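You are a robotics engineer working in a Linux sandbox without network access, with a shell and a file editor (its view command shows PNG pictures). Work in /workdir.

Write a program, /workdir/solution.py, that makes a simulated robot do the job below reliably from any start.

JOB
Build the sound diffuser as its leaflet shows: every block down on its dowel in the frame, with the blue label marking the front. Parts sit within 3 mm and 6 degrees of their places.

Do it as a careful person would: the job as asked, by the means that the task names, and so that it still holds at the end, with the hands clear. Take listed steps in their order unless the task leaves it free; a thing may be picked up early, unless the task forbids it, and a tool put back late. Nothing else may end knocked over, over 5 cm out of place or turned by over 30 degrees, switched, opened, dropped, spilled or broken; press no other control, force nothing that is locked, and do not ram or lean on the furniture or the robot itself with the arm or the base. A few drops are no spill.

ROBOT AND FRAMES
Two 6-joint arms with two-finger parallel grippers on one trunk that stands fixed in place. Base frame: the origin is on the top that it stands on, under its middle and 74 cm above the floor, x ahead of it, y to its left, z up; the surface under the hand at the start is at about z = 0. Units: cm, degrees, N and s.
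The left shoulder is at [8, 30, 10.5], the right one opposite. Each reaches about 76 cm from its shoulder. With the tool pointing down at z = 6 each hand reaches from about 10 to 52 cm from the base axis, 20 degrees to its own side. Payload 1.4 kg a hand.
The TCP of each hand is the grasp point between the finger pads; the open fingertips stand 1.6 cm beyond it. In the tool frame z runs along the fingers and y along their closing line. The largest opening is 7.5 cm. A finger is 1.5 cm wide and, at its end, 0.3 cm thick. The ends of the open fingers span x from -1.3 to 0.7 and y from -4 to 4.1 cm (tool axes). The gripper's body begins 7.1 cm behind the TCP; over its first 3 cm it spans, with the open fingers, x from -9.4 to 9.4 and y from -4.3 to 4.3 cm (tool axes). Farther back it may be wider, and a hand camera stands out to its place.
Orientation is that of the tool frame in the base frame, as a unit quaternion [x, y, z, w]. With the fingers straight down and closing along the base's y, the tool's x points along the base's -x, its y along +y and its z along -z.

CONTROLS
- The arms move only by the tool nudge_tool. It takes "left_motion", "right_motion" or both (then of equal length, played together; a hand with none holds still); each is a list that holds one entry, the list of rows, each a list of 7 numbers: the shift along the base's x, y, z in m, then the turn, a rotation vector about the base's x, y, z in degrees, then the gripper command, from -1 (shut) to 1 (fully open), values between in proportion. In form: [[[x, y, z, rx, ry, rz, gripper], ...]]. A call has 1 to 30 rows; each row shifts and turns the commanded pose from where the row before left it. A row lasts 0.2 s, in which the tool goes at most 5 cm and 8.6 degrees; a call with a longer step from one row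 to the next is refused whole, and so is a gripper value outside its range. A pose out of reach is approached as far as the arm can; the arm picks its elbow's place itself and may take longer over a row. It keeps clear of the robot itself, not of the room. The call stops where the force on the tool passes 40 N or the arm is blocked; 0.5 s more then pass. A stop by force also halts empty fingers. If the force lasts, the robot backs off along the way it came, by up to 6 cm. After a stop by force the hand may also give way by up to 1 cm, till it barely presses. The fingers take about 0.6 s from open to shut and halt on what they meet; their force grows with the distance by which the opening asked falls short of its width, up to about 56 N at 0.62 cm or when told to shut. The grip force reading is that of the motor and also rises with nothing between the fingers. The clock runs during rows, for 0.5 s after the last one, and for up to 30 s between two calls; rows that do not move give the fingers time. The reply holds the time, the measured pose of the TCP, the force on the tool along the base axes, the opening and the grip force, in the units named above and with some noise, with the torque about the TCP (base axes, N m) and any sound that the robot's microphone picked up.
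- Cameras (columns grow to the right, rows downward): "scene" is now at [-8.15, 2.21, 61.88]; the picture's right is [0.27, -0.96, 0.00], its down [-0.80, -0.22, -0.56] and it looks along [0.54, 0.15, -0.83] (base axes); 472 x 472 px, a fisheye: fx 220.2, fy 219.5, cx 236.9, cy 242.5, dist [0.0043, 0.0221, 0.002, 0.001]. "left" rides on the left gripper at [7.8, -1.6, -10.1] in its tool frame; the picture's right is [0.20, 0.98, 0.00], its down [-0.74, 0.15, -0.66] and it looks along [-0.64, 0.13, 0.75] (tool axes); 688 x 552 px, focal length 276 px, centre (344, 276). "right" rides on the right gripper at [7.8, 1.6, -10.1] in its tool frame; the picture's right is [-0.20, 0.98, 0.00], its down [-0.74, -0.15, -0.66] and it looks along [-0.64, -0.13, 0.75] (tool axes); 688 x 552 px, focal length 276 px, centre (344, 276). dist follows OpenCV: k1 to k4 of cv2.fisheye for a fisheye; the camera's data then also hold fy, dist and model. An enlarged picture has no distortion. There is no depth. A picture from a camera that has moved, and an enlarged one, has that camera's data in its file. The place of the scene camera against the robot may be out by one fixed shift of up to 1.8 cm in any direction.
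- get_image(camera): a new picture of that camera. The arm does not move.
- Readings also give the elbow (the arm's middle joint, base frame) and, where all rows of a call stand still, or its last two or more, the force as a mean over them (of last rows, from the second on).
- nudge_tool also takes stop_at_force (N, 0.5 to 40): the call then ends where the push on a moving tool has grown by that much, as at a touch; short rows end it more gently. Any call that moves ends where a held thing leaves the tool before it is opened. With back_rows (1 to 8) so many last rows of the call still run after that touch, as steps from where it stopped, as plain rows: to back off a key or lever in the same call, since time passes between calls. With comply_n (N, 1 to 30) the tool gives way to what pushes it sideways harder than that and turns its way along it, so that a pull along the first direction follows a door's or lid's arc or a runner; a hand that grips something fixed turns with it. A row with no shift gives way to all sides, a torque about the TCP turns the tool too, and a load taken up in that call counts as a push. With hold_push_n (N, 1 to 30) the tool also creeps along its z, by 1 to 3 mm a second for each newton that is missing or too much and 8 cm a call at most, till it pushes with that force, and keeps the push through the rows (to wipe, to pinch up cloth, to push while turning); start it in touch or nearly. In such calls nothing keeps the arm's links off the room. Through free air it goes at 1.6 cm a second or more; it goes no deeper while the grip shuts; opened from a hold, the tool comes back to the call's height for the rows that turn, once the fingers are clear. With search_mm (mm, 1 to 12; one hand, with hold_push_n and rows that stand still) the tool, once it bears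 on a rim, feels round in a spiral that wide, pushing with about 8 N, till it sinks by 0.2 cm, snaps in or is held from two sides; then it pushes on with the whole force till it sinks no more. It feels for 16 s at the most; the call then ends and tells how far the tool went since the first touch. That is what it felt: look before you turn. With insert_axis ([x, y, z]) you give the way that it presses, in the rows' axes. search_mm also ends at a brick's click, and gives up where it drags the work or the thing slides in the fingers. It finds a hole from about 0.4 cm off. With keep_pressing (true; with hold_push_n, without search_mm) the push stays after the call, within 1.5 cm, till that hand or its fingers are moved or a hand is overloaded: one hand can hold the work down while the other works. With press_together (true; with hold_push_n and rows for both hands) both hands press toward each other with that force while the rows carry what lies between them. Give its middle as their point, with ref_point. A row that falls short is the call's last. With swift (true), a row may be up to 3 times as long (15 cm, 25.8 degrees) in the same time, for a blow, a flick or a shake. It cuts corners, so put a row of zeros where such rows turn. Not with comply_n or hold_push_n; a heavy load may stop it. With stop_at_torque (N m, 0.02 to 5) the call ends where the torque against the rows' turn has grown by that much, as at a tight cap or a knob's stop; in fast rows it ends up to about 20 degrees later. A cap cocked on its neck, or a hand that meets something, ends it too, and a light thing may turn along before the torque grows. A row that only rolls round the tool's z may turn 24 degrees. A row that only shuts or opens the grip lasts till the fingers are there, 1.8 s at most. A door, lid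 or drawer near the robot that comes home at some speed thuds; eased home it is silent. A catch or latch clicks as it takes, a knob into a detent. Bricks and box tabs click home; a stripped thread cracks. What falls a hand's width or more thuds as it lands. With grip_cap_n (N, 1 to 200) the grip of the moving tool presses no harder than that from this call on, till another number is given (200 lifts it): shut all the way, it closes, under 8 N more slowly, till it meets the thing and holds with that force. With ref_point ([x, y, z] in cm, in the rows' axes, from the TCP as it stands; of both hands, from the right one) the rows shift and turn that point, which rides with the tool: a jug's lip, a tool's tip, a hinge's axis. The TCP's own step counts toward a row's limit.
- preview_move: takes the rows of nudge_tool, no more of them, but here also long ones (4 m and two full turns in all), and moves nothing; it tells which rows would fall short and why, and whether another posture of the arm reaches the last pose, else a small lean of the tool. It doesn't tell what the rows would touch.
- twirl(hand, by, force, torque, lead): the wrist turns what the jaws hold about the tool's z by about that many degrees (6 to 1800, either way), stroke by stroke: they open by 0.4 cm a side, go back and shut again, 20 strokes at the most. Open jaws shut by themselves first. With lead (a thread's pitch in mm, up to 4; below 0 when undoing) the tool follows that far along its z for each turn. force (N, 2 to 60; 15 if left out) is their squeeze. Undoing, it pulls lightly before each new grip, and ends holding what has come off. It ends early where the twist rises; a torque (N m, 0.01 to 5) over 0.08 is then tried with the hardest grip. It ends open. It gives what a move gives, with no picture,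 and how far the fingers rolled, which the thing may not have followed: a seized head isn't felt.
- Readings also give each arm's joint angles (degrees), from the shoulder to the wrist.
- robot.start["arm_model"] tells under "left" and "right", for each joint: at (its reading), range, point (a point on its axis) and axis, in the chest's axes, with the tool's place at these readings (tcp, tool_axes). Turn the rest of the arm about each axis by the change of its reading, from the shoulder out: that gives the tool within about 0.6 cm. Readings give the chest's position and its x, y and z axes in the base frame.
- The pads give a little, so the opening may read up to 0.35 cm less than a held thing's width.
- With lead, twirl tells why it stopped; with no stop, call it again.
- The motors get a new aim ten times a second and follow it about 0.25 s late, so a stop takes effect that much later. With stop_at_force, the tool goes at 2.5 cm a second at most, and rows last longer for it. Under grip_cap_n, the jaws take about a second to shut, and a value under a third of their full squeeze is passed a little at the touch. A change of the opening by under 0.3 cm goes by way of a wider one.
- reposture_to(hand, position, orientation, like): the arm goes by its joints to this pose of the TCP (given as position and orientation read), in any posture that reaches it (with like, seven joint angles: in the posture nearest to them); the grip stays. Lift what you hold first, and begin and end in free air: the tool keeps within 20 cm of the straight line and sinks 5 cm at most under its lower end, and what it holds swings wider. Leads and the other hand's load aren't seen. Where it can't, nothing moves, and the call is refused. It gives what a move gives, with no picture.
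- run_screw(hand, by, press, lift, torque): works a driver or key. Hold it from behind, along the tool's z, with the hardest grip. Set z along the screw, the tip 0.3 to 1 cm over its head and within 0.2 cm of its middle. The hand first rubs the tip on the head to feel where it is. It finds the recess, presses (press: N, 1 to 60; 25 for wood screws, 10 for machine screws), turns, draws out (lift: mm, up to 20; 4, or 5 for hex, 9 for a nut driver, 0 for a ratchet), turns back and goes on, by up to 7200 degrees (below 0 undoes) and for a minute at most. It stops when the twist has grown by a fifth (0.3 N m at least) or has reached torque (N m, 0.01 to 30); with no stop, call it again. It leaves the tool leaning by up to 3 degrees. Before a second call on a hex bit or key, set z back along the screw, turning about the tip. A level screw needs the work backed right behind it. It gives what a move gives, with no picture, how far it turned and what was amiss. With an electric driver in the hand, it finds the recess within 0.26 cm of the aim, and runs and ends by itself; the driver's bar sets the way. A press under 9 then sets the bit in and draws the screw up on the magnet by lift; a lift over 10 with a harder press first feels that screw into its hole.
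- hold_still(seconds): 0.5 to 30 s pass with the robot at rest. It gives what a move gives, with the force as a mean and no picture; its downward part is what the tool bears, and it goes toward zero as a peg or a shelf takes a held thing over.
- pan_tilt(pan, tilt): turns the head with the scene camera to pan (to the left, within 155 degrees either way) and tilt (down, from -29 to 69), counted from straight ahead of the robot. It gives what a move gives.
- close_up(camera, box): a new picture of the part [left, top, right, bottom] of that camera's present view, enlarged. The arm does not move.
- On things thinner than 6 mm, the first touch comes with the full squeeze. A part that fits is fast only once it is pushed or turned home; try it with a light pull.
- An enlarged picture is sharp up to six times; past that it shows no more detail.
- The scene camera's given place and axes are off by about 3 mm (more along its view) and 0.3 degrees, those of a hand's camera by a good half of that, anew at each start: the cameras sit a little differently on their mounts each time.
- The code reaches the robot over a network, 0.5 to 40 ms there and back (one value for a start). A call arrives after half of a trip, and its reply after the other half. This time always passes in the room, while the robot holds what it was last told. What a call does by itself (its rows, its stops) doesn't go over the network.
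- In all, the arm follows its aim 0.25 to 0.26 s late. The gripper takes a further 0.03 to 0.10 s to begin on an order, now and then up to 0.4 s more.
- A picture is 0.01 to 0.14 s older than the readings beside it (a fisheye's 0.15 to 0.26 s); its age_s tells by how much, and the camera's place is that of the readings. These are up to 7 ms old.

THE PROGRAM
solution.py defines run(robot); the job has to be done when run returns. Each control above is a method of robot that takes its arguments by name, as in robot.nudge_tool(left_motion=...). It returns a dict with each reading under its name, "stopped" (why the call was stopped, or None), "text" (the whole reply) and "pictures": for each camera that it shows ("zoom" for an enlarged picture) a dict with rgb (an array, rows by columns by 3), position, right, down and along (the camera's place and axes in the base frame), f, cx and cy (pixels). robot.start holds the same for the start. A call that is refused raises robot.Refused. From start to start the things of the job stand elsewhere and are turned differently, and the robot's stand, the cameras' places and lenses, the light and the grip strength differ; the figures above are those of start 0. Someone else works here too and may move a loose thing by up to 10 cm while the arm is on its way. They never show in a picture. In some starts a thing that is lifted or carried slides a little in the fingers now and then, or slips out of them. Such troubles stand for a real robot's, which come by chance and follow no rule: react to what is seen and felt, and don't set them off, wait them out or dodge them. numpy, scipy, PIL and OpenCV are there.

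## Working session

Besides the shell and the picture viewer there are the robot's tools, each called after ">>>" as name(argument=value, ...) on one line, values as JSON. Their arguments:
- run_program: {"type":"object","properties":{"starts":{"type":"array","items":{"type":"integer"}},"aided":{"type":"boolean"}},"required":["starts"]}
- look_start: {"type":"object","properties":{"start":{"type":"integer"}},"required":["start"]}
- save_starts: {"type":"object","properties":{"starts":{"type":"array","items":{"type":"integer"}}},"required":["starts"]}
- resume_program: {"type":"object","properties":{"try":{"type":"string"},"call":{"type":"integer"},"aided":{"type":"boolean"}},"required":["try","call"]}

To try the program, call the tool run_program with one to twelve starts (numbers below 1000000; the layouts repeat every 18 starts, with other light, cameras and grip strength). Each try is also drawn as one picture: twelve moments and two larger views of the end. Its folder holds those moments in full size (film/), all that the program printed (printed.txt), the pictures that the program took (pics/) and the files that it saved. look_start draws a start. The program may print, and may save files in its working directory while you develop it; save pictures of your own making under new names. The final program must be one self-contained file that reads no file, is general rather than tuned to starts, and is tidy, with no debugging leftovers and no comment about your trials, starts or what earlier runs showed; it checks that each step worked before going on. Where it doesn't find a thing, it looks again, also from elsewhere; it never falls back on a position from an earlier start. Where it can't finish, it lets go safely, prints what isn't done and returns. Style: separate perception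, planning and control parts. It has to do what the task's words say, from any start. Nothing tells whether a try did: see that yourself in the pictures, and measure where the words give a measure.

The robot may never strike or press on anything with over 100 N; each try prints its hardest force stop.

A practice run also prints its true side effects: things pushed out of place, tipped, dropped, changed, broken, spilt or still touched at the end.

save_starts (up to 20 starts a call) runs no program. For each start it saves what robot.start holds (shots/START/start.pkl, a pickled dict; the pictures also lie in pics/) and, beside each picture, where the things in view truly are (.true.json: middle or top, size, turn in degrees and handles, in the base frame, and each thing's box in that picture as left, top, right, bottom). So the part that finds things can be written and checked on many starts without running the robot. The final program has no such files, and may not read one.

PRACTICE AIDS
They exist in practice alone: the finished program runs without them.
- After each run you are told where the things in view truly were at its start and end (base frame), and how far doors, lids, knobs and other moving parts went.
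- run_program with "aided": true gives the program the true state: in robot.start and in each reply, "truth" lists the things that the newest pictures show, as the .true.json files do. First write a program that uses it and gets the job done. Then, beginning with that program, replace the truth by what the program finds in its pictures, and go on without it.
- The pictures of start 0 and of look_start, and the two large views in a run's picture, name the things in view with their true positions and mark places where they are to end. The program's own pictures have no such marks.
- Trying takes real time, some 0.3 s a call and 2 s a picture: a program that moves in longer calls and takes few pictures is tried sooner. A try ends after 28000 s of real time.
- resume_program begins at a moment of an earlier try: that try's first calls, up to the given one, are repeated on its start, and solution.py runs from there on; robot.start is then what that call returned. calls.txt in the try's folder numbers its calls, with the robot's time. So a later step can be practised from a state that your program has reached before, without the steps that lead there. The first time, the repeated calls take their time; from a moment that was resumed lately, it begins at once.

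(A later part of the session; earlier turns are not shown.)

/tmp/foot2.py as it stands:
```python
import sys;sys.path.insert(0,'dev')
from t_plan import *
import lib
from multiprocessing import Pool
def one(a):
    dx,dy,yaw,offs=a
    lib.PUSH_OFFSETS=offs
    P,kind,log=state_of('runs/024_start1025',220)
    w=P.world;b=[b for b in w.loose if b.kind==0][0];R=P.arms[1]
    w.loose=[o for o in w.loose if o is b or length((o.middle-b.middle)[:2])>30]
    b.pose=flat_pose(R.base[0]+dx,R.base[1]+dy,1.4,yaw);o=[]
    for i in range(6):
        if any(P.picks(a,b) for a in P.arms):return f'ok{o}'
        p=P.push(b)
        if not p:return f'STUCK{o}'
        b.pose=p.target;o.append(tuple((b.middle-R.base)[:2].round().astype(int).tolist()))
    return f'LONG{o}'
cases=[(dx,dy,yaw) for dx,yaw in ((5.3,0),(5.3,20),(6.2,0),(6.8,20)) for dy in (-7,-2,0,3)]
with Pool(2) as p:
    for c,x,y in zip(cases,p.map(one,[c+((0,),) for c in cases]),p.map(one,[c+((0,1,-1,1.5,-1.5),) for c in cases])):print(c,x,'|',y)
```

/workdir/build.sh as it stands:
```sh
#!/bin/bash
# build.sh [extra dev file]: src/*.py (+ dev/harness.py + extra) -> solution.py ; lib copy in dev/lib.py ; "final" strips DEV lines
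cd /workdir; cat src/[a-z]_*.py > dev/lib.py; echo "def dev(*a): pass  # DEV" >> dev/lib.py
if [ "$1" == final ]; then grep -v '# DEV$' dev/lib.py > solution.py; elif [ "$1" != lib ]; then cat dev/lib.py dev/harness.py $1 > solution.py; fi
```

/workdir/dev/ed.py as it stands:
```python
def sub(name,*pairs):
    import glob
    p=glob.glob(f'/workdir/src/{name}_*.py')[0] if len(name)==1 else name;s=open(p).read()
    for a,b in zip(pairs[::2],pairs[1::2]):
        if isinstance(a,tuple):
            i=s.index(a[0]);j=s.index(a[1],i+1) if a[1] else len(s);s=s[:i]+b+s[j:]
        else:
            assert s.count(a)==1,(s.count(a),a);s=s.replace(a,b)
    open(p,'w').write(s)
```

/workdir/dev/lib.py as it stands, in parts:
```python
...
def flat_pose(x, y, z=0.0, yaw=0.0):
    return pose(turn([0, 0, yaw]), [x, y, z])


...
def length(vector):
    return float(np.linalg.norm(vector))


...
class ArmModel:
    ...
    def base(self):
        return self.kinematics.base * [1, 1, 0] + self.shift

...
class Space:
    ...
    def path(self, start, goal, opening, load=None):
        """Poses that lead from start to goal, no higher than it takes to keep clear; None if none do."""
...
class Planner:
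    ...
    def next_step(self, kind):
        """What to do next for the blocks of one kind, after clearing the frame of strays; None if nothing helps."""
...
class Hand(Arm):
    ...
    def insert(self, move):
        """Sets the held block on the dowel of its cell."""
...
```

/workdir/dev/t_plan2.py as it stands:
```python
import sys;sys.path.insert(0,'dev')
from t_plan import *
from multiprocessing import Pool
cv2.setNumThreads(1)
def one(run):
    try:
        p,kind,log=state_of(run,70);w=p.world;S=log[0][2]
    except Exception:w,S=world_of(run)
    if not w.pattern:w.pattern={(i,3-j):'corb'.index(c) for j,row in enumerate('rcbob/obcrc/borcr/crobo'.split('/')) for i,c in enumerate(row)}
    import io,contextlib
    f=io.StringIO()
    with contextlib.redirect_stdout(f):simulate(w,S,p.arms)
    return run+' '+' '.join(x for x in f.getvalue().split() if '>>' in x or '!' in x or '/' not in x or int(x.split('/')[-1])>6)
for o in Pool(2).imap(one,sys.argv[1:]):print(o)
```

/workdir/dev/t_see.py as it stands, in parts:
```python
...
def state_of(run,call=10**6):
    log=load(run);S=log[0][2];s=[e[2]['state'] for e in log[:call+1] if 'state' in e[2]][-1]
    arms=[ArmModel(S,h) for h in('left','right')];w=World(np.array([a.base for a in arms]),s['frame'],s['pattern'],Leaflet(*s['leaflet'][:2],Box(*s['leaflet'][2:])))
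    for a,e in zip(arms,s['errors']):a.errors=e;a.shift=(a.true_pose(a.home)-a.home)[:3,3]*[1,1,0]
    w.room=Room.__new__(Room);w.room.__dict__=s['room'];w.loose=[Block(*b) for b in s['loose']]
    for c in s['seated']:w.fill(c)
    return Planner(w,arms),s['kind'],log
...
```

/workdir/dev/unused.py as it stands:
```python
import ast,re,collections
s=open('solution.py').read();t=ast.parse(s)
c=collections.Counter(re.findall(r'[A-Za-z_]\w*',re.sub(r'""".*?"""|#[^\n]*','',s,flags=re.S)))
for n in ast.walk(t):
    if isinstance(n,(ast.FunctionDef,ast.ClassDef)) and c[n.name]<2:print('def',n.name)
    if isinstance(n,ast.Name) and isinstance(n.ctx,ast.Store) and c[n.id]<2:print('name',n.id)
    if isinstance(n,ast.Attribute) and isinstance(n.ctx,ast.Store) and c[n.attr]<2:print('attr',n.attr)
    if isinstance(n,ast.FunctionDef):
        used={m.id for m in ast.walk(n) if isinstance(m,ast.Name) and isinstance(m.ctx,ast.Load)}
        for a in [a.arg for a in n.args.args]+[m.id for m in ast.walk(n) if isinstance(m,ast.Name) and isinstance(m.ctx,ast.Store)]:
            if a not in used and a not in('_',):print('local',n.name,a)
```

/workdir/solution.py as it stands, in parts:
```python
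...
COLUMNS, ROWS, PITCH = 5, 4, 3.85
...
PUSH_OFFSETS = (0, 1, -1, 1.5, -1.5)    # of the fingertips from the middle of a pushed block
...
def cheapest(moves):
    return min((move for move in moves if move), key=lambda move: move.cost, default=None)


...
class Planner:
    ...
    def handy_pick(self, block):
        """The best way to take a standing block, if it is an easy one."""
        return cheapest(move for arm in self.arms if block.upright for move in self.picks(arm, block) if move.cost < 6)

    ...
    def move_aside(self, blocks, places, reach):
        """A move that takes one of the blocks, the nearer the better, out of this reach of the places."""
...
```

```bash
cd /workdir; for r in 53 71 89 269; do echo == $r; sed -n '/SHOVE/,$p' runs/029_start$r/dev.txt | grep -E "SHOVE|NEAR|STEP|SETBACK|ODD| aim " | cut -c1-200; done; grep -n "def judge_block" -A28 src/d_see.py; grep -n "def look" -A3 src/g_hand.py
```

```text
== 53
209 SHOVE [5.9 2.2 1.4] True
209 STEP Push right cream [ 12.99 -27.15   1.39] 0 0 cost 0.8 tilt 5 z 2.6
212 aim 0.83 [ 0.14 -0.38  0.08 -0.64  0.42  0.53]
220 NEAR [6.25 2.52 1.39] 6.051968537383213
220 STEP Push right cream [ 11.75 -27.53   1.39] 0 0 cost 9.7 tilt 23 z 2.4
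223 aim 0.74 [ 0.22 -0.51  0.21 -0.63  0.04  1.03]
232 NEAR [6.51 0.03 1.39] 6.051968537383213
232 STEP Push right cream [ 12.01 -30.01   1.39] 0 0 cost 13.3 tilt 36 z 2.2
235 aim 0.53 [-0.37 -0.36  0.29 -0.27 -0.3  -8.64]
245 NEAR [ 8.9  -4.36  1.39] 6.051968537383213
245 STEP Move right cream [ 14.4  -34.4    1.39] 0 None cost 5.0 tilt 36 z 2.8
248 aim 0.04 [-0.88  1.    0.14 -0.05 -0.02 -0.69]
248 SETBACK the block is not where it was
263 NEAR [ 5.46 -2.67  1.41] 52.758861097646175
263 STEP Push right cream [ 10.96 -32.72   1.41] 0 0 cost 16.3 tilt 38 z 2.3
266 aim 0.83 [-0.17 -0.05  0.21  0.05  1.36  0.53]
319 NEAR [ 4.39 -0.89  1.4 ] 47.15116070884067
== 71
221 SHOVE [5.6 1.  1.4] True
221 STEP Push right cream [ 13.16 -27.54   1.4 ] 0 0 cost 0.8 tilt 25 z 2.4
224 aim 0.88 [ 0.17 -0.65  0.19 -0.98  0.36  0.38]
234 NEAR [5.6 1.  1.4] -1.2082948994137024
234 STEP Push right cream [ 11.43 -29.29   1.4 ] 0 0 cost 17.2 tilt 37 z 2.1
237 aim 0.22 [ 0.79 -0.51  0.11  0.02  0.08  3.05]
237 SETBACK the block is not where it was
239 ODD {'right hand out of reach, approached as far as the arm can': "row 1 (row 1: the arm would meet the robot's body; short by 0.4 cm and 1.0 degrees)"}
249 NEAR [6.51 1.26 1.4 ] 70.11822586384834
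249 STEP Push right cream [ 12.34 -29.03   1.4 ] 0 0 cost 11.4 tilt 38 z 2.1
252 aim 0.69 [ 0.27 -0.65  0.36 -0.47  0.06  1.3 ]
261 NEAR [ 6.62 -1.24  1.4 ] 70.11822586384834
261 STEP Push right cream [ 12.45 -31.53   1.4 ] 0 0 cost 6.1 tilt 37 z 2.1
264 aim 0.88 [-0.38  0.08  0.13  0.06  1.79  4.68]
274 NEAR [8.25 3.42 1.39] 56.166084056875654
274 STEP Move right cream [ 14.08 -26.87   1.39] 0 None cost 3.5 tilt 20 z 2.0
277 aim 0.82 [ 0.12 -0.5   0.11  0.14  0.58  0.85]
299 STEP Move left cream [ 25.6  -23.58   1.38] 0 None cost 4.2 tilt 36 z 2.8
302 aim 0.78 [-0.32 -0.53  0.54 -0.39  0.4   0.39]
324 STEP Move left cream [24.  32.   1.4] 0 (0, 0) cost 4.4 tilt 5 z 3.0
327 aim 0.89 [ 0.05  0.2  -0.36  0.36  0.45  0.08]
== 89
257 SHOVE [5.6 1.  1.4] True
257 STEP Push right cream [ 13.   -26.68   1.39] 0 0 cost 0.8 tilt 25 z 2.4
260 aim 0.89 [ 0.19 -0.56  0.13 -1.    0.27  0.54]
271 NEAR [5.6  1.   1.39] -1.2859753600101451
271 STEP Push right cream [ 11.21 -28.31   1.39] 0 0 cost 17.2 tilt 37 z 2.1
274 aim 0.08 [-0.34 -0.18  0.01 -0.27  0.09  0.2 ]
274 SETBACK the block is not where it was
290 NEAR [6.71 1.49 1.4 ] 68.08294162041388
290 STEP Push right cream [ 12.32 -27.82   1.4 ] 0 0 cost 9.7 tilt 37 z 2.2
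293 aim 0.62 [ 0.38 -0.54  0.4  -0.17 -0.28  1.37]
305 NEAR [ 8.67 -3.11  1.4 ] 68.08294162041388
305 STEP Push right cream [ 14.29 -32.41   1.4 ] 0 0 cost 6.1 tilt 20 z 2.4
308 aim 0.18 [-0.71  0.56  0.05 -0.    0.1   6.12]
308 SETBACK the block is not where it was
328 NEAR [ 7.27 -2.22  1.39] 78.24613747516368
328 STEP Push right cream [ 12.88 -31.53   1.39] 0 0 cost 7.0 tilt 42 z 2.2
329 ODD {'right hand out of reach, approached as far as the arm can': "row 30 (row 30: the arm would meet the robot's body; short by 0.7 cm and 3.0 degrees)"}
329 SETBACK the right arm was stopped on its way
340 NEAR [ 7.27 -2.22  1.39] 78.24613747516368
340 STEP Push right cream [ 12.88 -31.53   1.39] 0 0 cost 7.3 tilt 36 z 2.1
343 aim 0.86 [-0.29 -0.12  0.07 -0.02  1.39  0.83]
353 NEAR [9.15 1.47 1.39] 55.4577809785047
353 STEP Move right cream [ 14.76 -27.84   1.39] 0 None cost 2.2 tilt 28 z 2.0
356 aim 0.83 [ 0.08 -0.31  0.   -0.07  0.05  0.12]
382 STEP Move left cream [ 23.35 -23.81   1.38] 0 None cost 4.5 tilt 36 z 2.8
385 aim 0.75 [-0.34 -0.46  0.48 -0.4   0.45  0.27]
410 STEP Move left cream [40.  32.   1.4] 0 (0, 0) cost 4.6 tilt 5 z 3.0
413 aim 0.87 [ 0.07  0.13 -0.37  0.68  0.56  2.57]
== 269
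219 SHOVE [ 6.  -1.5  1.4] True
219 STEP Push right cream [ 13.22 -27.84   1.4 ] 0 0 cost 8.8 tilt 25 z 2.4
222 aim 0.81 [ 0.1  -0.51  0.14 -0.72  0.13  0.36]
230 NEAR [ 6.  -1.5  1.4] -1.4016131982784195
230 STEP Push right cream [ 11.65 -32.15   1.4 ] 0 0 cost 14.3 tilt 37 z 2.3
233 aim 0.26 [-1.   -0.05  0.06 -0.27  0.76  0.34]
233 SETBACK the block is not where it was
250 NEAR [ 5.98 -0.89  1.42] 55.47774533172501
250 STEP Push right cream [ 11.64 -31.54   1.42] 0 0 cost 13.4 tilt 43 z 2.1
253 aim 0.85 [-0.34  0.1   0.25  0.43  1.48  1.96]
268 NEAR [6.12 1.98 1.4 ] 24.034522423783834
268 STEP Push right cream [ 11.78 -28.66   1.4 ] 0 0 cost 12.0 tilt 36 z 2.3
271 aim 0.6 [ 0.28 -0.53  0.21 -0.74 -0.08  1.12]
281 NEAR [ 8.16 -2.59  1.4 ] 24.034522423783834
281 STEP Move right cream [ 13.81 -33.23   1.4 ] 0 None cost 5.2 tilt 28 z 2.0
284 aim 0.01 [ 0.71 -0.05 -0.04  0.    0.04  1.77]
284 SETBACK the block is not where it was
301 NEAR [ 6.25 -1.58  1.39] 67.31373821770842
301 STEP Push right cream [ 11.9  -32.22   1.39] 0 0 cost 13.1 tilt 37 z 2.1
304 aim 0.84 [-0.42 -0.1   0.12  0.18  1.52  0.54]
319 NEAR [6.61 2.56 1.39] 5.825366709807627
319 STEP Push right cream [ 12.26 -28.08   1.39] 0 0 cost 8.9 tilt 36 z 2.1
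322 aim 0.85 [-0.16 -0.35  0.06 -0.18  1.26  0.74]
331 NEAR [6.44 7.24 1.4 ] -0.3783081776576832
331 STEP Move right cream [ 12.1  -23.41   1.4 ] 0 None cost 2.1 tilt 12 z 2.1
334 aim 0.88 [ 0.04 -0.4   0.02 -0.37  0.48 -0.33]
335 ODD {'right hand out of reach, approached as far as the arm can': "row 3 (row 3: the arm would meet the robot's body; short by 0.7 cm and 0.0 degrees)"}
335 SETBACK the right arm was stopped on its way
341 NEAR [6.44 7.24 1.4 ] -0.3783081776576832
341 STEP Move right cream [ 12.1  -23.41   1.4 ] 0 None cost 3.4 tilt 36 z 2.8
344 aim 0.9 [-0.07 -0.43 -0.02 -0.18  0.05 -0.29]
367 STEP Move left cream [ 28.  -24.    1.4] 0 None cost 4.4 tilt 36 z 2.8
370 aim 0.75 [-0.68 -0.32  0.4  -0.55  0.44  0.68]
392 STEP Move left cream [23.93 31.61  1.39] 0 (0, 0) cost 4.4 tilt 5 z 2.9
395 aim 0.86 [ 0.19  0.47 -0.2   0.66  0.45 -1.16]
531:def judge_block(view, guess, spread, blockers):
532-    """The block fitted near a guess, and how well the picture bears it out (0 to 1)."""
533-    fit = fit_pose(view, block_shape(guess.kind), guess.pose, spread, blockers)
534-    block = replace(guess, pose=fit.pose)
535-    colour, _ = colour_share(view, block, blockers)
536-    support = min(fit.support, fit.weakest_support + 0.17)
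537-    return block, support * min(1.0, colour / 0.85) * fit.count / (fit.count + 8)
538-
539-
540-def is_stable(block, supports):
541-    """Whether the block's middle lies over the places where it touches the table and the other things."""
542-    points = block.box.surface(13)
543-    gaps = np.min([points[:, 2]] + [box.distance(points) for box in supports], axis=0)
544-    contacts = points[gaps < 0.4, :2].astype(np.float32)
545-    return len(contacts) > 0 and cv2.pointPolygonTest(cv2.convexHull(contacts), tuple(block.middle[:2]), True) > -0.1
546-
547-
548-def brought_to_rest(view, block, world):
549-    """The block shifted along the line of sight till it rests on what is under it; None if it can't."""
550-    supports, ray = world.boxes() + world.dowels() + [world.leaflet.box], block.middle - view.eye
551-    for part in sorted(np.linspace(-0.07, 0.07, 57), key=abs):
552-        shifted = replace(block, pose=pose(block.pose[:3, :3], block.middle + part * ray))
553-        gap = shifted.box.gap(supports)
554-        if -0.2 < min(gap, shifted.box.corners()[:, 2].min()) < 0.05:
555-            if shifted.on_table or gap > 0.6:
556-                return shifted.settled()
557-            if is_stable(shifted, supports):
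558-                return shifted
559-    return None
```

```bash
cd /workdir && PYTHONPATH=dev python3 - <<'EOF'
from ed import sub
sub('e',
'''PUSH_OFFSETS = (0, 1, -1, 1.5, -1.5)    # of the fingertips from the middle of a pushed block
''',
'''OFF_CENTRE = (1, -1, 1.5, -1.5)     # where the fingertips may push a block whose middle they can't reach
''',
'''        yield self.move_aside(seated, [block.middle for block in blocks], 2 * PITCH)
''',
'''        yield self.move_aside(seated, [block.middle for block in blocks], 2 * PITCH)
        yield cheapest(self.push(block, OFF_CENTRE) for block in blocks if not self.handy_pick(block))
''',
'def pushes(self, arm, block, along, way):','def pushes(self, arm, block, along, way, offsets):',
'''itertools.product(PUSH_OFFSETS, range(-90, 91, 45), (-35, -20, 0, 20),
                                                            (5, 25)):''',
'''itertools.product(offsets, range(-90, 91, 45), (-35, -20, 0, 20), (5, 25)):''',
'def push(self, block):','def push(self, block, offsets=(0,)):',
'for push in self.pushes(arm, block, along, way)]','for push in self.pushes(arm, block, along, way, offsets)]')
EOF
./build.sh final; diff /tmp/final_023.py solution.py; awk 'length>120{print FILENAME": "FNR}' solution.py; python3 dev/unused.py
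sed -i 's/^cases=.*/cases=[(5.3,0,20),(6.2,-2,0),(6.8,0,20),(4.4,-1.8,77)]/; s/for c,x,y in zip(cases,p.map(one,\[c+((0,),) for c in cases\]),.*/for c,x in zip(cases,p.map(one,[c+((0,),) for c in cases])):print(c,x)/' /tmp/foot2.py; python3 /tmp/foot2.py; python3 dev/t_plan2.py runs/022_start161 runs/022_start176 runs/022_start182 runs/022_start187 | cut -c1-160; md5sum solution.py
```

```text
1301a1302
> OFF_CENTRE = (1, -1, 1.5, -1.5)     # where the fingertips may push a block whose middle they can't reach
1540a1542
>         yield cheapest(self.push(block, OFF_CENTRE) for block in blocks if not self.handy_pick(block))
1697c1699
<     def pushes(self, arm, block, along, way):
---
>     def pushes(self, arm, block, along, way, offsets):
1704,1707c1706,1710
<         tip = np.r_[block.middle[:2], height] - (np.max((block.middle - box.corners()) @ along) + 1.1) * along
<         for swivel, tilt, lean in itertools.product(range(-90, 91, 45), (-35, -20, 0, 20), (5, 25)):
<             rotation = (turn(lean * np.cross(along, [0, 0, 1])) @ tool_pose(tip, arm.heading_to(tip), tilt)[:3, :3]
<                         @ turn([0, 0, swivel]))
---
>         behind = np.r_[block.middle[:2], height] - (np.max((block.middle - box.corners()) @ along) + 1.1) * along
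>         across = np.cross(along, [0, 0, 1])
>         for offset, swivel, tilt, lean in itertools.product(offsets, range(-90, 91, 45), (-35, -20, 0, 20), (5, 25)):
>             tip = behind + offset * across
>             rotation = turn(lean * across) @ tool_pose(tip, arm.heading_to(tip), tilt)[:3, :3] @ turn([0, 0, swivel])
1716c1719,1720
<                 yield Push(arm, block, start, tools[-1], moved(block.pose, way * along), float(np.mean(costs)))
---
>                 cost = float(np.mean(costs)) + 8 * abs(offset)
>                 yield Push(arm, block, start, tools[-1], moved(block.pose, way * along), cost)
1718c1722
<     def push(self, block):
---
>     def push(self, block, offsets=(0,)):
1727c1731
<                             for push in self.pushes(arm, block, along, way)]
---
>                             for push in self.pushes(arm, block, along, way, offsets)]
(5.3, 0, 20) STUCK[]
(6.2, -2, 0) STUCK[]
(6.8, 0, 20) ok[(7, 5)]
(4.4, -1.8, 77) STUCK[]
runs/022_start161 [4, 4] rb>>14,0/12/2 rc>>26,-24/-36/5 lc>>40,32/36/4 32s
runs/022_start176 [4, 4] rb>>18,6/12/1 rc>>22,-14/-28/2 ro11/20/7 28s
runs/022_start182 [4, 4] rc>>12,10/4/3 ro>>30,-8/12/3 lr>>24,30/-28/6 23s
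runs/022_start187 [4, 4] lc>>32,32/-28/4 18s
743ea531dd213194c523d43bee7bb73d  solution.py
```

```bash
cd /workdir && python3 - <<'EOF'
import sys;sys.path.insert(0,'dev')
from t_plan import *
for dx,dy,yaw in [(5.3,0,20),(6.2,-2,0),(4.4,-1.8,77)]:
    P,kind,log=state_of('runs/024_start1025',220)
    w=P.world;b=[b for b in w.loose if b.kind==0][0];R=P.arms[1]
    w.loose=[o for o in w.loose if o is b or length((o.middle-b.middle)[:2])>30]
    b.pose=flat_pose(R.base[0]+dx,R.base[1]+dy,1.4,yaw)
    s=P.next_step(0);print(dx,dy,type(s).__name__,s and s.cost)
EOF
```

```text
5.3 0 Push 15.9468595277702
6.2 -2 Push 14.62545889849866
4.4 -1.8 NoneType None
```

>>> run_program(starts=[2017,2020,2024,2026,2029,2031,2033,2018,2023,2027,2028,2030])

```text
start 2017: the program ran to its end; ended at 1376 s after 1091 calls; force stops 0; side effects: none; picture: runs/030_start2017/film.png
truly, at the start (base frame, cm): diffuser frame middle [33.4, 10.8, 1.3], turned -94.0 degrees; diffuser block middle [42.9, 27.5, 3.4], turned -87.0 degrees; diffuser block middle [18.6, 34.9, 1.4], turned -69.0 degrees; diffuser block middle [34.2, -5.7, 4.4], turned -76.0 degrees; diffuser block middle [41.2, -7.1, 2.4], turned -56.0 degrees; diffuser block middle [9.7, -7.0, 4.4], turned -93.0 degrees; diffuser block middle [40.6, -13.7, 2.4], turned -85.0 degrees; diffuser block middle [16.9, -9.9, 4.4], turned -92.0 degrees; diffuser block middle [34.3, -11.7, 1.4], turned -94.0 degrees; diffuser block middle [26.8, 27.8, 3.4], turned -91.0 degrees; diffuser block middle [39.3, 37.8, 1.4], turned -66.0 degrees; diffuser block middle [18.3, 27.3, 4.4], turned -83.0 degrees; diffuser block middle [50.7, 34.8, 2.4], turned -93.0 degrees; diffuser block middle [26.6, 41.9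, 3.4], turned -110.0 degrees; diffuser block middle [15.8, -21.8, 1.4], turned -93.0 degrees; diffuser block middle [29.0, 34.1, 3.4], turned -90.0 degrees
truly, at the end (base frame, cm): diffuser frame middle [33.4, 10.8, 1.3], turned -94.0 degrees; diffuser block middle [30.8, 3.3, 4.6], turned -2.0 degrees; diffuser block middle [31.1, 7.1, 2.6], turned 176.0 degrees; diffuser block middle [39.1, 10.4, 5.6], turned -5.0 degrees; diffuser block middle [31.7, 14.8, 3.6], turned -95.0 degrees; diffuser block middle [35.6, 14.5, 5.6], turned -4.0 degrees; diffuser block middle [38.9, 6.5, 3.6], turned -95.0 degrees; diffuser block middle [32.0, 18.6, 5.6], turned -94.0 degrees; diffuser block middle [28.2, 19.0, 2.6], turned -94.0 degrees; diffuser block middle [35.0, 6.9, 4.6], turned -97.0 degrees; diffuser block middle [39.4, 14.2, 2.6], turned 176.0 degrees; diffuser block middle [38.5, 2.7, 5.6], turned -4.0 degrees; diffuser block middle [27.0, 3.6, 3.6], turned 85.0 degrees; diffuser block middle [27.9, 15.1, 4.6], turned -94.0 degrees; diffuser block middle [35.3, 10.7, 2.6], turned -95.0 degrees; diffuser block middle [39.7, 18.0, 4.6], turned 175.0 degrees
Looking again: the left arm has no free way.
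The diffuser is complete.

start 2020: the program ran to its end; ended at 1420 s after 1120 calls; force stops 0; side effects: none; picture: runs/030_start2020/film.png
truly, at the start (base frame, cm): diffuser frame middle [35.7, 8.6, 1.3], turned -83.0 degrees; diffuser block middle [47.1, 26.4, 3.4], turned -97.0 degrees; diffuser block middle [34.0, 35.7, 1.4], turned -88.0 degrees; diffuser block middle [38.5, -7.5, 4.4], turned -78.0 degrees; diffuser block middle [53.2, -7.7, 2.4], turned -86.0 degrees; diffuser block middle [18.9, -5.0, 4.4], turned -102.0 degrees; diffuser block middle [46.9, -17.4, 2.4], turned -116.0 degrees; diffuser block middle [18.6, 2.0, 4.4], turned -64.0 degrees; diffuser block middle [40.0, -19.4, 1.4], turned -116.0 degrees; diffuser block middle [31.5, 24.4, 3.4], turned -91.0 degrees; diffuser block middle [40.0, 34.7, 1.4], turned -95.0 degrees; diffuser block middle [22.7, 25.2, 4.4], turned -64.0 degrees; diffuser block middle [47.3, 36.1, 2.4], turned -94.0 degrees; diffuser block middle [16.0, 22.9, 3.4], turned 33.0 degrees; diffuser block middle [18.7, -23.8, 1.4], turned -49.0 degrees; diffuser block middle [25.7, 32.3, 3.4], turned 142.0 degrees
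truly, at the end (base frame, cm): diffuser frame middle [35.8, 8.6, 1.3], turned -83.0 degrees; diffuser block middle [40.5, 17.0, 4.6], turned -82.0 degrees; diffuser block middle [37.6, 8.9, 2.6], turned 8.0 degrees; diffuser block middle [42.5, 1.7, 5.6], turned 8.0 degrees; diffuser block middle [33.4, 12.2, 3.6], turned -83.0 degrees; diffuser block middle [41.5, 9.3, 5.6], turned 8.0 degrees; diffuser block middle [31.0, 0.2, 3.6], turned -83.0 degrees; diffuser block middle [37.2, 12.7, 5.6], turned 8.0 degrees; diffuser block middle [29.1, 15.5, 2.6], turned 7.0 degrees; diffuser block middle [38.2, 5.1, 4.6], turned -86.0 degrees; diffuser block middle [41.0, 13.2, 2.6], turned -82.0 degrees; diffuser block middle [32.9, 16.0, 5.6], turned -83.0 degrees; diffuser block middle [36.7, 16.5, 3.6], turned -172.0 degrees; diffuser block middle [29.6, 11.7, 4.6], turned 9.0 degrees; diffuser block middle [38.7, 1.2, 2.6], turned 98.0 degrees; diffuser block middle [34.8, 0.8, 4.6], turned 97.0 degrees
Looking again: the block is not between the fingers.
Looking again: the block is not between the fingers.
The diffuser is complete.

start 2024: the program ran to its end; ended at 1340 s after 1049 calls; force stops 0; side effects: none; picture: runs/030_start2024/film.png
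truly, at the start (base frame, cm): diffuser frame middle [37.4, 18.9, 1.3], turned -103.0 degrees; diffuser block middle [48.3, 36.8, 3.4], turned -88.0 degrees; diffuser block middle [23.1, 51.1, 1.4], turned -94.0 degrees; diffuser block middle [40.6, 1.8, 4.4], turned -176.0 degrees; diffuser block middle [53.1, 5.4, 2.4], turned -104.0 degrees; diffuser block middle [18.6, 5.8, 4.4], turned 6.0 degrees; diffuser block middle [44.1, -9.0, 2.4], turned -98.0 degrees; diffuser block middle [20.5, 13.1, 4.4], turned -80.0 degrees; diffuser block middle [32.3, -5.5, 1.4], turned -88.0 degrees; diffuser block middle [24.3, 37.3, 3.4], turned -103.0 degrees; diffuser block middle [39.8, 47.7, 1.4], turned -94.0 degrees; diffuser block middle [17.9, 33.0, 4.4], turned -77.0 degrees; diffuser block middle [46.2, 46.4, 2.4], turned 131.0 degrees; diffuser block middle [13.1, 40.0, 3.4], turned -60.0 degrees; diffuser block middle [16.4, -10.7, 1.4], turned -161.0 degrees; diffuser block middle [32.6, 44.8, 3.4], turned -60.0 degrees
truly, at the end (base frame, cm): diffuser frame middle [37.4, 18.9, 1.3], turned -103.0 degrees; diffuser block middle [33.8, 11.8, 4.6], turned -101.0 degrees; diffuser block middle [34.7, 15.5, 2.6], turned 168.0 degrees; diffuser block middle [43.0, 17.6, 5.6], turned 167.0 degrees; diffuser block middle [42.2, 13.9, 3.6], turned -102.0 degrees; diffuser block middle [37.2, 26.8, 5.6], turned 78.0 degrees; diffuser block middle [36.3, 23.1, 3.6], turned -103.0 degrees; diffuser block middle [41.4, 10.1, 5.6], turned -12.0 degrees; diffuser block middle [43.9, 21.4, 2.6], turned -13.0 degrees; diffuser block middle [44.7, 25.2, 4.6], turned -102.0 degrees; diffuser block middle [33.5, 27.6, 2.6], turned 168.0 degrees; diffuser block middle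 [40.1, 22.2, 5.6], turned 167.0 degrees; diffuser block middle [31.8, 20.2, 3.6], turned 78.0 degrees; diffuser block middle [32.6, 23.9, 4.6], turned -13.0 degrees; diffuser block middle [39.2, 18.4, 2.6], turned 167.0 degrees; diffuser block middle [38.5, 14.7, 4.6], turned -102.0 degrees
The diffuser is complete.

start 2026: the program ran to its end; ended at 1451 s after 1103 calls; force stops 0; side effects: none; picture: runs/030_start2026/film.png
truly, at the start (base frame, cm): diffuser frame middle [36.2, 10.3, 1.3], turned 106.0 degrees; diffuser block middle [46.2, 27.5, 3.4], turned 174.0 degrees; diffuser block middle [39.1, -7.7, 4.4], turned -86.0 degrees; diffuser block middle [47.2, -8.0, 2.4], turned -82.0 degrees; diffuser block middle [12.8, -3.1, 4.4], turned -72.0 degrees; diffuser block middle [40.6, -17.9, 2.4], turned -61.0 degrees; diffuser block middle [23.5, -9.5, 4.4], turned -76.0 degrees; diffuser block middle [34.4, -16.0, 1.4], turned -97.0 degrees; diffuser block middle [33.1, 29.1, 3.4], turned -93.0 degrees; diffuser block middle [39.1, 37.5, 1.4], turned -98.0 degrees; diffuser block middle [25.2, 27.6, 4.4], turned -88.0 degrees; diffuser block middle [46.5, 36.6, 2.4], turned -79.0 degrees; diffuser block middle [12.6, 21.6, 3.4], turned -81.0 degrees; diffuser block middle [11.4, -10.0, 1.4], turned 75.0 degrees; diffuser block middle [28.9, 36.0, 3.4], turned -76.0 degrees; diffuser block middle [44.1, -26.5, 1.4], turned -71.0 degrees
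truly, at the end (base frame, cm): diffuser frame middle [36.2, 10.3, 1.3], turned 106.0 degrees; diffuser block middle [35.8, 18.2, 4.6], turned -164.0 degrees; diffuser block middle [35.4, 6.0, 5.6], turned -73.0 degrees; diffuser block middle [39.1, 7.2, 3.6], turned -163.0 degrees; diffuser block middle [30.6, 8.6, 5.6], turned -74.0 degrees; diffuser block middle [36.5, 2.3, 3.6], turned 16.0 degrees; diffuser block middle [28.4, 16.0, 5.6], turned -74.0 degrees; diffuser block middle [43.9, 4.6, 2.6], turned 107.0 degrees; diffuser block middle [32.8, 1.3, 4.6], turned -73.0 degrees; diffuser block middle [34.3, 9.8, 2.6], turned -73.0 degrees; diffuser block middle [40.6, 15.6, 5.6], turned -74.0 degrees; diffuser block middle [29.5, 12.3, 3.6], turned 106.0 degrees; diffuser block middle [38.0, 10.9, 4.6], turned -74.0 degrees; diffuser block middle [36.9, 14.6, 2.6], turned -164.0 degrees; diffuser block middle [33.2, 13.4, 4.6], turned -164.0 degrees; diffuser block middle [31.7, 4.9, 2.6], turned -73.0 degrees
Looking again: the block is not between the fingers.
Looking again: the left arm was stopped on its way.
Looking again: the left arm was stopped on its way.
The diffuser is complete.

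start 2029: the program ran to its end; ended at 1218 s after 986 calls; force stops 0; side effects: none; picture: runs/030_start2029/film.png
truly, at the start (base frame, cm): diffuser frame middle [38.3, 19.1, 1.3], turned -14.0 degrees; diffuser block middle [49.1, 37.5, 3.4], turned -76.0 degrees; diffuser block middle [22.5, 54.7, 1.4], turned -146.0 degrees; diffuser block middle [38.7, 1.3, 4.4], turned -86.0 degrees; diffuser block middle [46.9, 0.6, 2.4], turned -111.0 degrees; diffuser block middle [18.1, -5.9, 4.4], turned -52.0 degrees; diffuser block middle [46.6, -7.2, 2.4], turned -83.0 degrees; diffuser block middle [20.0, 4.5, 4.4], turned -120.0 degrees; diffuser block middle [26.7, -3.8, 1.4], turned -88.0 degrees; diffuser block middle [25.4, 35.2, 3.4], turned -105.0 degrees; diffuser block middle [34.7, 48.4, 1.4], turned -63.0 degrees; diffuser block middle [17.8, 31.8, 4.4], turned 109.0 degrees; diffuser block middle [52.7, 44.9, 2.4], turned -143.0 degrees; diffuser block middle [14.4, 38.4, 3.4], turned -93.0 degrees; diffuser block middle [18.9, -12.5, 1.4], turned -101.0 degrees; diffuser block middle [34.0, 41.6, 3.4], turned -110.0 degrees
truly, at the end (base frame, cm): diffuser frame middle [38.3, 19.1, 1.3], turned -14.0 degrees; diffuser block middle [33.1, 14.3, 4.6], turned -102.0 degrees; diffuser block middle [35.9, 25.6, 2.6], turned 167.0 degrees; diffuser block middle [47.1, 22.8, 5.6], turned -104.0 degrees; diffuser block middle [34.1, 18.1, 3.6], turned -104.0 degrees; diffuser block middle [35.0, 21.8, 5.6], turned -14.0 degrees; diffuser block middle [44.4, 11.6, 3.6], turned -14.0 degrees; diffuser block middle [30.3, 19.1, 5.6], turned -103.0 degrees; diffuser block middle [46.2, 19.1, 2.6], turned -104.0 degrees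; diffuser block middle [42.4, 20.0, 4.6], turned 166.0 degrees; diffuser block middle [38.7, 20.9, 2.6], turned 166.0 degrees; diffuser block middle [39.6, 24.7, 5.6], turned 167.0 degrees; diffuser block middle [31.2, 22.8, 3.6], turned 166.0 degrees; diffuser block middle [37.8, 17.2, 4.6], turned 166.0 degrees; diffuser block middle [29.4, 15.3, 2.6], turned -13.0 degrees; diffuser block middle [32.2, 26.5, 4.6], turned -104.0 degrees
Looking again: the block is not where it was.
The diffuser is complete.

start 2031: the program ran to its end; ended at 1406 s after 1098 calls; force stops 0; side effects: none; picture: runs/030_start2031/film.png
truly, at the start (base frame, cm): diffuser frame middle [37.9, 0.9, 1.3], turned -92.0 degrees; diffuser block middle [47.2, 18.9, 3.4], turned -86.0 degrees; diffuser block middle [28.3, 38.0, 1.4], turned -61.0 degrees; diffuser block middle [39.6, -15.9, 4.4], turned -71.0 degrees; diffuser block middle [47.4, -23.0, 2.4], turned -89.0 degrees; diffuser block middle [13.6, -14.5, 4.4], turned 52.0 degrees; diffuser block middle [40.0, -25.4, 2.4], turned -55.0 degrees; diffuser block middle [22.8, -10.5, 4.4], turned -107.0 degrees; diffuser block middle [23.0, -24.1, 1.4], turned 125.0 degrees; diffuser block middle [24.7, 16.0, 3.4], turned -84.0 degrees; diffuser block middle [37.5, 27.2, 1.4], turned -128.0 degrees; diffuser block middle [16.0, 11.0, 4.4], turned -61.0 degrees; diffuser block middle [48.5, 29.5, 2.4], turned -84.0 degrees; diffuser block middle [13.1, 19.1, 3.4], turned 158.0 degrees; diffuser block middle [16.0, -21.4, 1.4], turned -94.0 degrees; diffuser block middle [26.8, 22.6, 3.4], turned -82.0 degrees
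truly, at the end (base frame, cm): diffuser frame middle [37.9, 0.9, 1.3], turned -92.0 degrees; diffuser block middle [43.9, 8.4, 4.6], turned -90.0 degrees; diffuser block middle [43.8, 4.6, 2.6], turned 178.0 degrees; diffuser block middle [43.4, -7.0, 5.6], turned -92.0 degrees; diffuser block middle [43.6, -3.1, 3.6], turned -91.0 degrees; diffuser block middle [43.6, 0.7, 5.6], turned 180.0 degrees; diffuser block middle [31.8, -6.6, 3.6], turned -2.0 degrees; diffuser block middle [36.2, 8.7, 5.6], turned -2.0 degrees; diffuser block middle [39.6, -6.9, 2.6], turned -92.0 degrees; diffuser block middle [32.2, 4.9, 4.6], turned -91.0 degrees; diffuser block middle [39.7, 0.9, 2.6], turned -92.0 degrees; diffuser block middle [32.0, -2.8, 5.6], turned -91.0 degrees; diffuser block middle [32.1, 1.1, 3.6], turned -92.0 degrees; diffuser block middle [36.0, 1.0, 4.6], turned 178.0 degrees; diffuser block middle [32.3, 8.8, 2.6], turned 88.0 degrees; diffuser block middle [39.7, -3.1, 4.6], turned 0.0 degrees
Looking again: the block is not between the fingers.
Looking again: the block lies otherwise than it seemed.
The diffuser is complete.

start 2033: the program ran to its end; ended at 1340 s after 1019 calls; force stops 0; side effects: none; picture: runs/030_start2033/film.png
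truly, at the start (base frame, cm): diffuser frame middle [32.9, 1.5, 1.3], turned -170.0 degrees; diffuser block middle [47.0, 19.1, 3.4], turned -134.0 degrees; diffuser block middle [38.1, 33.4, 1.4], turned -143.0 degrees; diffuser block middle [38.2, -13.3, 4.4], turned -92.0 degrees; diffuser block middle [48.0, -14.5, 2.4], turned -81.0 degrees; diffuser block middle [21.0, -25.3, 4.4], turned -106.0 degrees; diffuser block middle [43.2, -25.6, 2.4], turned 151.0 degrees; diffuser block middle [15.0, -11.0, 4.4], turned -99.0 degrees; diffuser block middle [32.1, -20.4, 1.4], turned -119.0 degrees; diffuser block middle [30.6, 16.9, 3.4], turned -102.0 degrees; diffuser block middle [40.7, 25.8, 1.4], turned 154.0 degrees; diffuser block middle [24.8, 19.3, 4.4], turned -89.0 degrees; diffuser block middle [50.2, 27.7, 2.4], turned 63.0 degrees; diffuser block middle [15.2, 11.8, 3.4], turned -66.0 degrees; diffuser block middle [13.8, -27.3, 1.4], turned -91.0 degrees; diffuser block middle [31.8, 23.5, 3.4], turned -98.0 degrees
truly, at the end (base frame, cm): diffuser frame middle [32.9, 1.5, 1.3], turned -170.0 degrees; diffuser block middle [29.4, -1.1, 4.6], turned -167.0 degrees; diffuser block middle [28.7, 2.7, 2.6], turned -80.0 degrees; diffuser block middle [40.1, 4.8, 5.6], turned -170.0 degrees; diffuser block middle [36.3, 4.0, 3.6], turned -170.0 degrees; diffuser block middle [26.3, -5.5, 5.6], turned 10.0 degrees; diffuser block middle [31.9, 7.2, 3.6], turned -80.0 degrees; diffuser block middle [33.8, -4.2, 5.6], turned -170.0 degrees; diffuser block middle [25.6, -1.7, 2.6], turned -169.0 degrees; diffuser block middle [32.6, 3.4, 4.6], turned -170.0 degrees; diffuser block middle [33.2, -0.4, 2.6], turned 10.0 degrees; diffuser block middle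 [28.1, 6.5, 5.6], turned -170.0 degrees; diffuser block middle [40.8, 1.0, 3.6], turned 10.0 degrees; diffuser block middle [24.9, 2.0, 4.6], turned -79.0 degrees; diffuser block middle [39.4, 8.5, 2.6], turned 100.0 degrees; diffuser block middle [35.6, 7.8, 4.6], turned -171.0 degrees
The diffuser is complete.

start 2018: the program ran to its end; ended at 1301 s after 1019 calls; force stops 0; side effects: none; picture: runs/030_start2018/film.png
truly, at the start (base frame, cm): diffuser frame middle [36.4, 9.9, 1.3], turned -96.0 degrees; diffuser block middle [50.2, 28.6, 3.4], turned -115.0 degrees; diffuser block middle [25.6, 45.2, 1.4], turned -70.0 degrees; diffuser block middle [41.0, -7.8, 4.4], turned -66.0 degrees; diffuser block middle [47.8, -9.2, 2.4], turned -90.0 degrees; diffuser block middle [14.4, -10.6, 4.4], turned -126.0 degrees; diffuser block middle [38.2, -14.7, 2.4], turned -96.0 degrees; diffuser block middle [20.1, 0.6, 4.4], turned 88.0 degrees; diffuser block middle [25.7, -13.0, 1.4], turned -68.0 degrees; diffuser block middle [30.4, 26.1, 3.4], turned -100.0 degrees; diffuser block middle [35.3, 35.5, 1.4], turned 162.0 degrees; diffuser block middle [19.0, 16.8, 4.4], turned -76.0 degrees; diffuser block middle [48.2, 35.9, 2.4], turned 159.0 degrees; diffuser block middle [14.7, 32.3, 3.4], turned -65.0 degrees; diffuser block middle [18.8, -20.0, 1.4], turned -115.0 degrees; diffuser block middle [23.3, 36.0, 3.4], turned -68.0 degrees
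truly, at the end (base frame, cm): diffuser frame middle [36.4, 10.0, 1.3], turned -96.0 degrees; diffuser block middle [33.7, 2.4, 4.6], turned -96.0 degrees; diffuser block middle [34.0, 6.3, 2.6], turned 174.0 degrees; diffuser block middle [41.4, 1.8, 5.6], turned -6.0 degrees; diffuser block middle [34.8, 14.0, 3.6], turned -95.0 degrees; diffuser block middle [30.2, 6.7, 5.6], turned -5.0 degrees; diffuser block middle [29.8, 2.8, 3.6], turned -96.0 degrees; diffuser block middle [38.6, 13.6, 5.6], turned 175.0 degrees; diffuser block middle [38.3, 9.8, 2.6], turned -6.0 degrees; diffuser block middle [37.9, 6.0, 4.6], turned -96.0 degrees; diffuser block middle [42.5, 13.3, 2.6], turned 175.0 degrees; diffuser block middle [42.1, 9.4, 5.6], turned -5.0 degrees; diffuser block middle [41.7, 5.6, 3.6], turned 84.0 degrees; diffuser block middle [34.5, 10.2, 4.6], turned -6.0 degrees; diffuser block middle [31.3, 18.2, 2.6], turned 173.0 degrees; diffuser block middle [42.9, 17.1, 4.6], turned -5.0 degrees
The diffuser is complete.

start 2023: the program ran to its end; ended at 1346 s after 1076 calls; force stops 0; side effects: none; picture: runs/030_start2023/film.png
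truly, at the start (base frame, cm): diffuser frame middle [38.1, 3.9, 1.3], turned -89.0 degrees; diffuser block middle [47.8, 19.2, 3.4], turned -57.0 degrees; diffuser block middle [38.4, -12.7, 4.4], turned -97.0 degrees; diffuser block middle [46.3, -17.1, 2.4], turned -87.0 degrees; diffuser block middle [20.2, -18.8, 4.4], turned -77.0 degrees; diffuser block middle [40.7, -24.4, 2.4], turned -83.0 degrees; diffuser block middle [17.3, -1.0, 4.4], turned -109.0 degrees; diffuser block middle [30.6, -19.1, 1.4], turned -94.0 degrees; diffuser block middle [20.8, 8.6, 3.4], turned 44.0 degrees; diffuser block middle [36.7, 33.3, 1.4], turned -96.0 degrees; diffuser block middle [22.1, 19.2, 4.4], turned 98.0 degrees; diffuser block middle [47.1, 34.0, 2.4], turned -65.0 degrees; diffuser block middle [22.5, 27.7, 3.4], turned -101.0 degrees; diffuser block middle [21.5, -25.4, 1.4], turned -52.0 degrees; diffuser block middle [29.3, 21.5, 3.4], turned -87.0 degrees; diffuser block middle [31.0, -30.1, 1.4], turned -117.0 degrees
truly, at the end (base frame, cm): diffuser frame middle [38.1, 3.9, 1.3], turned -89.0 degrees; diffuser block middle [40.1, 0.0, 4.6], turned -89.0 degrees; diffuser block middle [32.2, 11.5, 2.6], turned -89.0 degrees; diffuser block middle [40.0, 7.7, 5.6], turned -89.0 degrees; diffuser block middle [36.1, 7.7, 3.6], turned -89.0 degrees; diffuser block middle [44.0, -3.8, 5.6], turned -89.0 degrees; diffuser block middle [44.0, 0.1, 3.6], turned -89.0 degrees; diffuser block middle [32.4, -0.1, 5.6], turned -90.0 degrees; diffuser block middle [40.0, 3.9, 2.6], turned -179.0 degrees; diffuser block middle [36.2, -3.8, 4.6], turned 2.0 degrees; diffuser block middle [43.8, 7.8, 2.6], turned -180.0 degrees; diffuser block middle [36.1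, 11.5, 5.6], turned 91.0 degrees; diffuser block middle [32.3, 3.8, 3.6], turned -180.0 degrees; diffuser block middle [43.8, 11.6, 4.6], turned -179.0 degrees; diffuser block middle [40.1, -3.8, 2.6], turned 91.0 degrees; diffuser block middle [32.3, 7.6, 4.6], turned -88.0 degrees
The diffuser is complete.

start 2027: the program ran to its end; ended at 1267 s after 1007 calls; force stops 0; side effects: none; picture: runs/030_start2027/film.png
truly, at the start (base frame, cm): diffuser frame middle [33.8, 8.3, 1.3], turned -9.0 degrees; diffuser block middle [50.6, 22.2, 3.4], turned -98.0 degrees; diffuser block middle [33.1, 38.3, 1.4], turned 113.0 degrees; diffuser block middle [41.7, -8.7, 4.4], turned -107.0 degrees; diffuser block middle [49.1, -10.3, 2.4], turned -100.0 degrees; diffuser block middle [16.5, -10.1, 4.4], turned -51.0 degrees; diffuser block middle [40.8, -21.0, 2.4], turned 24.0 degrees; diffuser block middle [17.3, 1.4, 4.4], turned -91.0 degrees; diffuser block middle [32.4, -16.1, 1.4], turned -120.0 degrees; diffuser block middle [28.9, 28.1, 3.4], turned -92.0 degrees; diffuser block middle [42.9, 32.5, 1.4], turned -83.0 degrees; diffuser block middle [17.3, 25.3, 4.4], turned -83.0 degrees; diffuser block middle [50.5, 29.6, 2.4], turned -121.0 degrees; diffuser block middle [21.9, -16.9, 1.4], turned -137.0 degrees; diffuser block middle [26.5, 34.5, 3.4], turned -89.0 degrees; diffuser block middle [39.3, -27.8, 1.4], turned -173.0 degrees
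truly, at the end (base frame, cm): diffuser frame middle [33.8, 8.3, 1.3], turned -9.0 degrees; diffuser block middle [27.1, 15.2, 4.6], turned 171.0 degrees; diffuser block middle [41.7, 9.0, 2.6], turned 172.0 degrees; diffuser block middle [30.3, 10.8, 5.6], turned -100.0 degrees; diffuser block middle [29.7, 7.0, 3.6], turned -10.0 degrees; diffuser block middle [25.9, 7.7, 5.6], turned 82.0 degrees; diffuser block middle [32.8, 2.6, 3.6], turned 81.0 degrees; diffuser block middle [36.7, 2.0, 5.6], turned -99.0 degrees; diffuser block middle [37.3, 5.8, 2.6], turned -98.0 degrees; diffuser block middle [29.1, 3.2, 4.6], turned -100.0 degrees; diffuser block middle [30.8, 14.6, 2.6], turned 81.0 degrees; diffuser block middle [34.7, 14.0, 5.6], turned -95.0 degrees; diffuser block middle [40.5, 1.4, 3.6], turned 171.0 degrees; diffuser block middle [33.5, 6.4, 4.6], turned -8.0 degrees; diffuser block middle [25.3, 3.8, 2.6], turned -99.0 degrees; diffuser block middle [37.9, 9.6, 4.6], turned 85.0 degrees
Looking again: the block is not between the fingers.
Looking again: the left arm was stopped on its way.
The diffuser is complete.

start 2028: the program ran to its end; ended at 1474 s after 1083 calls; force stops 0; side effects: none; picture: runs/030_start2028/film.png
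truly, at the start (base frame, cm): diffuser frame middle [42.9, 8.6, 1.3], turned -89.0 degrees; diffuser block middle [52.3, 28.5, 3.4], turned -93.0 degrees; diffuser block middle [39.9, -6.9, 4.4], turned -95.0 degrees; diffuser block middle [49.6, -6.6, 2.4], turned -78.0 degrees; diffuser block middle [14.1, -4.2, 4.4], turned -68.0 degrees; diffuser block middle [41.0, -13.4, 2.4], turned -72.0 degrees; diffuser block middle [22.5, 0.1, 4.4], turned -57.0 degrees; diffuser block middle [40.8, -19.6, 1.4], turned -97.0 degrees; diffuser block middle [45.8, 26.3, 3.4], turned -95.0 degrees; diffuser block middle [35.0, 37.6, 1.4], turned -73.0 degrees; diffuser block middle [17.0, 26.0, 4.4], turned -134.0 degrees; diffuser block middle [50.9, 38.4, 2.4], turned -113.0 degrees; diffuser block middle [26.4, 28.5, 3.4], turned -99.0 degrees; diffuser block middle [18.7, -18.0, 1.4], turned -178.0 degrees; diffuser block middle [34.0, 30.5, 3.4], turned -107.0 degrees; diffuser block middle [32.9, -26.4, 1.4], turned -76.0 degrees
truly, at the end (base frame, cm): diffuser frame middle [42.9, 8.6, 1.3], turned -89.0 degrees; diffuser block middle [41.0, 8.6, 4.6], turned -88.0 degrees; diffuser block middle [37.1, 16.2, 2.6], turned 91.0 degrees; diffuser block middle [44.8, 12.4, 5.6], turned -89.0 degrees; diffuser block middle [40.9, 12.4, 3.6], turned 91.0 degrees; diffuser block middle [48.7, 8.6, 5.6], turned 2.0 degrees; diffuser block middle [48.8, 4.8, 3.6], turned -178.0 degrees; diffuser block middle [37.2, 4.7, 5.6], turned 2.0 degrees; diffuser block middle [44.8, 8.6, 2.6], turned -179.0 degrees; diffuser block middle [41.1, 0.8, 4.6], turned -89.0 degrees; diffuser block middle [48.6, 12.5, 2.6], turned -179.0 degrees; diffuser block middle [48.8, 1.0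, 5.6], turned 92.0 degrees; diffuser block middle [37.2, 0.8, 3.6], turned -179.0 degrees; diffuser block middle [37.1, 12.3, 4.6], turned -89.0 degrees; diffuser block middle [44.9, 0.9, 2.6], turned -179.0 degrees; diffuser block middle [48.6, 16.3, 4.6], turned -87.0 degrees
The diffuser is complete.

start 2030: the program ran to its end; ended at 1266 s after 992 calls; force stops 0; side effects: none; picture: runs/030_start2030/film.png
truly, at the start (base frame, cm): diffuser frame middle [34.6, 3.7, 1.3], turned -98.0 degrees; diffuser block middle [52.8, 20.5, 3.4], turned -87.0 degrees; diffuser block middle [21.5, 33.6, 1.4], turned -28.0 degrees; diffuser block middle [38.7, -12.8, 4.4], turned -77.0 degrees; diffuser block middle [45.5, -13.9, 2.4], turned -83.0 degrees; diffuser block middle [17.1, -14.8, 4.4], turned -96.0 degrees; diffuser block middle [39.9, -25.0, 2.4], turned 135.0 degrees; diffuser block middle [15.4, -4.4, 4.4], turned -73.0 degrees; diffuser block middle [25.1, -14.4, 1.4], turned -87.0 degrees; diffuser block middle [31.0, 23.1, 3.4], turned -64.0 degrees; diffuser block middle [40.1, 26.3, 1.4], turned -89.0 degrees; diffuser block middle [18.3, 16.0, 4.4], turned -81.0 degrees; diffuser block middle [50.6, 27.7, 2.4], turned -64.0 degrees; diffuser block middle [22.7, 22.4, 3.4], turned -118.0 degrees; diffuser block middle [14.1, -23.2, 1.4], turned -71.0 degrees; diffuser block middle [34.2, 30.2, 3.4], turned -77.0 degrees
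truly, at the end (base frame, cm): diffuser frame middle [34.6, 3.7, 1.3], turned -98.0 degrees; diffuser block middle [32.7, 4.0, 4.6], turned -97.0 degrees; diffuser block middle [32.2, 0.2, 2.6], turned 172.0 degrees; diffuser block middle [39.3, -4.7, 5.6], turned -8.0 degrees; diffuser block middle [33.2, 7.8, 3.6], turned -98.0 degrees; diffuser block middle [33.7, 11.6, 5.6], turned -8.0 degrees; diffuser block middle [27.9, -3.1, 3.6], turned 172.0 degrees; diffuser block middle [28.4, 0.7, 5.6], turned -99.0 degrees; diffuser block middle [35.5, -4.2, 2.6], turned -98.0 degrees; diffuser block middle [41.4, 10.6, 4.6], turned -99.0 degrees; diffuser block middle [40.9, 6.7, 2.6], turned -97.0 degrees; diffuser block middle [37.1, 7.3, 5.6], turned -8.0 degrees; diffuser block middle [37.6, 11.1, 3.6], turned -8.0 degrees; diffuser block middle [36.0, -0.4, 4.6], turned 173.0 degrees; diffuser block middle [29.9, 12.2, 2.6], turned 172.0 degrees; diffuser block middle [29.4, 8.3, 4.6], turned -97.0 degrees
Looking again: the block is not between the fingers.
The diffuser is complete.
```

```bash
cd /workdir; md5sum solution.py runs/030_start2030/solution.py; ls runs/030_start2026; grep -l "truly" -r runs/030_start2026 | head; grep -i -h -E "stop|reach|block" runs/030_start2026/calls.txt runs/030_start2027/calls.txt | head -5; python3 - <<'EOF'
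import cv2,numpy as np,glob,os
ims=[]
for s in [2017,2020,2024,2026,2029,2031,2033,2018,2023,2027,2028,2030]:
    f=max(glob.glob(f'runs/030_start{s}/pics/*_zoom.png'),key=lambda p:int(os.path.basename(p).split('_')[0]))
    im=cv2.imread(f);k=min(400/im.shape[1],400/im.shape[0]);im=cv2.resize(im,None,fx=k,fy=k,interpolation=cv2.INTER_AREA)
    im=(255*(im/255)**0.7).astype(np.uint8)
    c=np.zeros((400,400,3),np.uint8);c[:im.shape[0],:im.shape[1]]=im;cv2.putText(c,f'{s} {os.path.basename(f)}',(5,20),0,0.6,(0,255,255),2);ims.append(c)
cv2.imwrite('v/a.png',np.vstack([np.hstack(ims[i:i+4]) for i in range(0,12,4)]))
EOF
```

```text
743ea531dd213194c523d43bee7bb73d  solution.py
743ea531dd213194c523d43bee7bb73d  runs/030_start2030/solution.py
calls.txt
film
film.png
pics
printed.txt
solution.py
runs/030_start2026/solution.py
```

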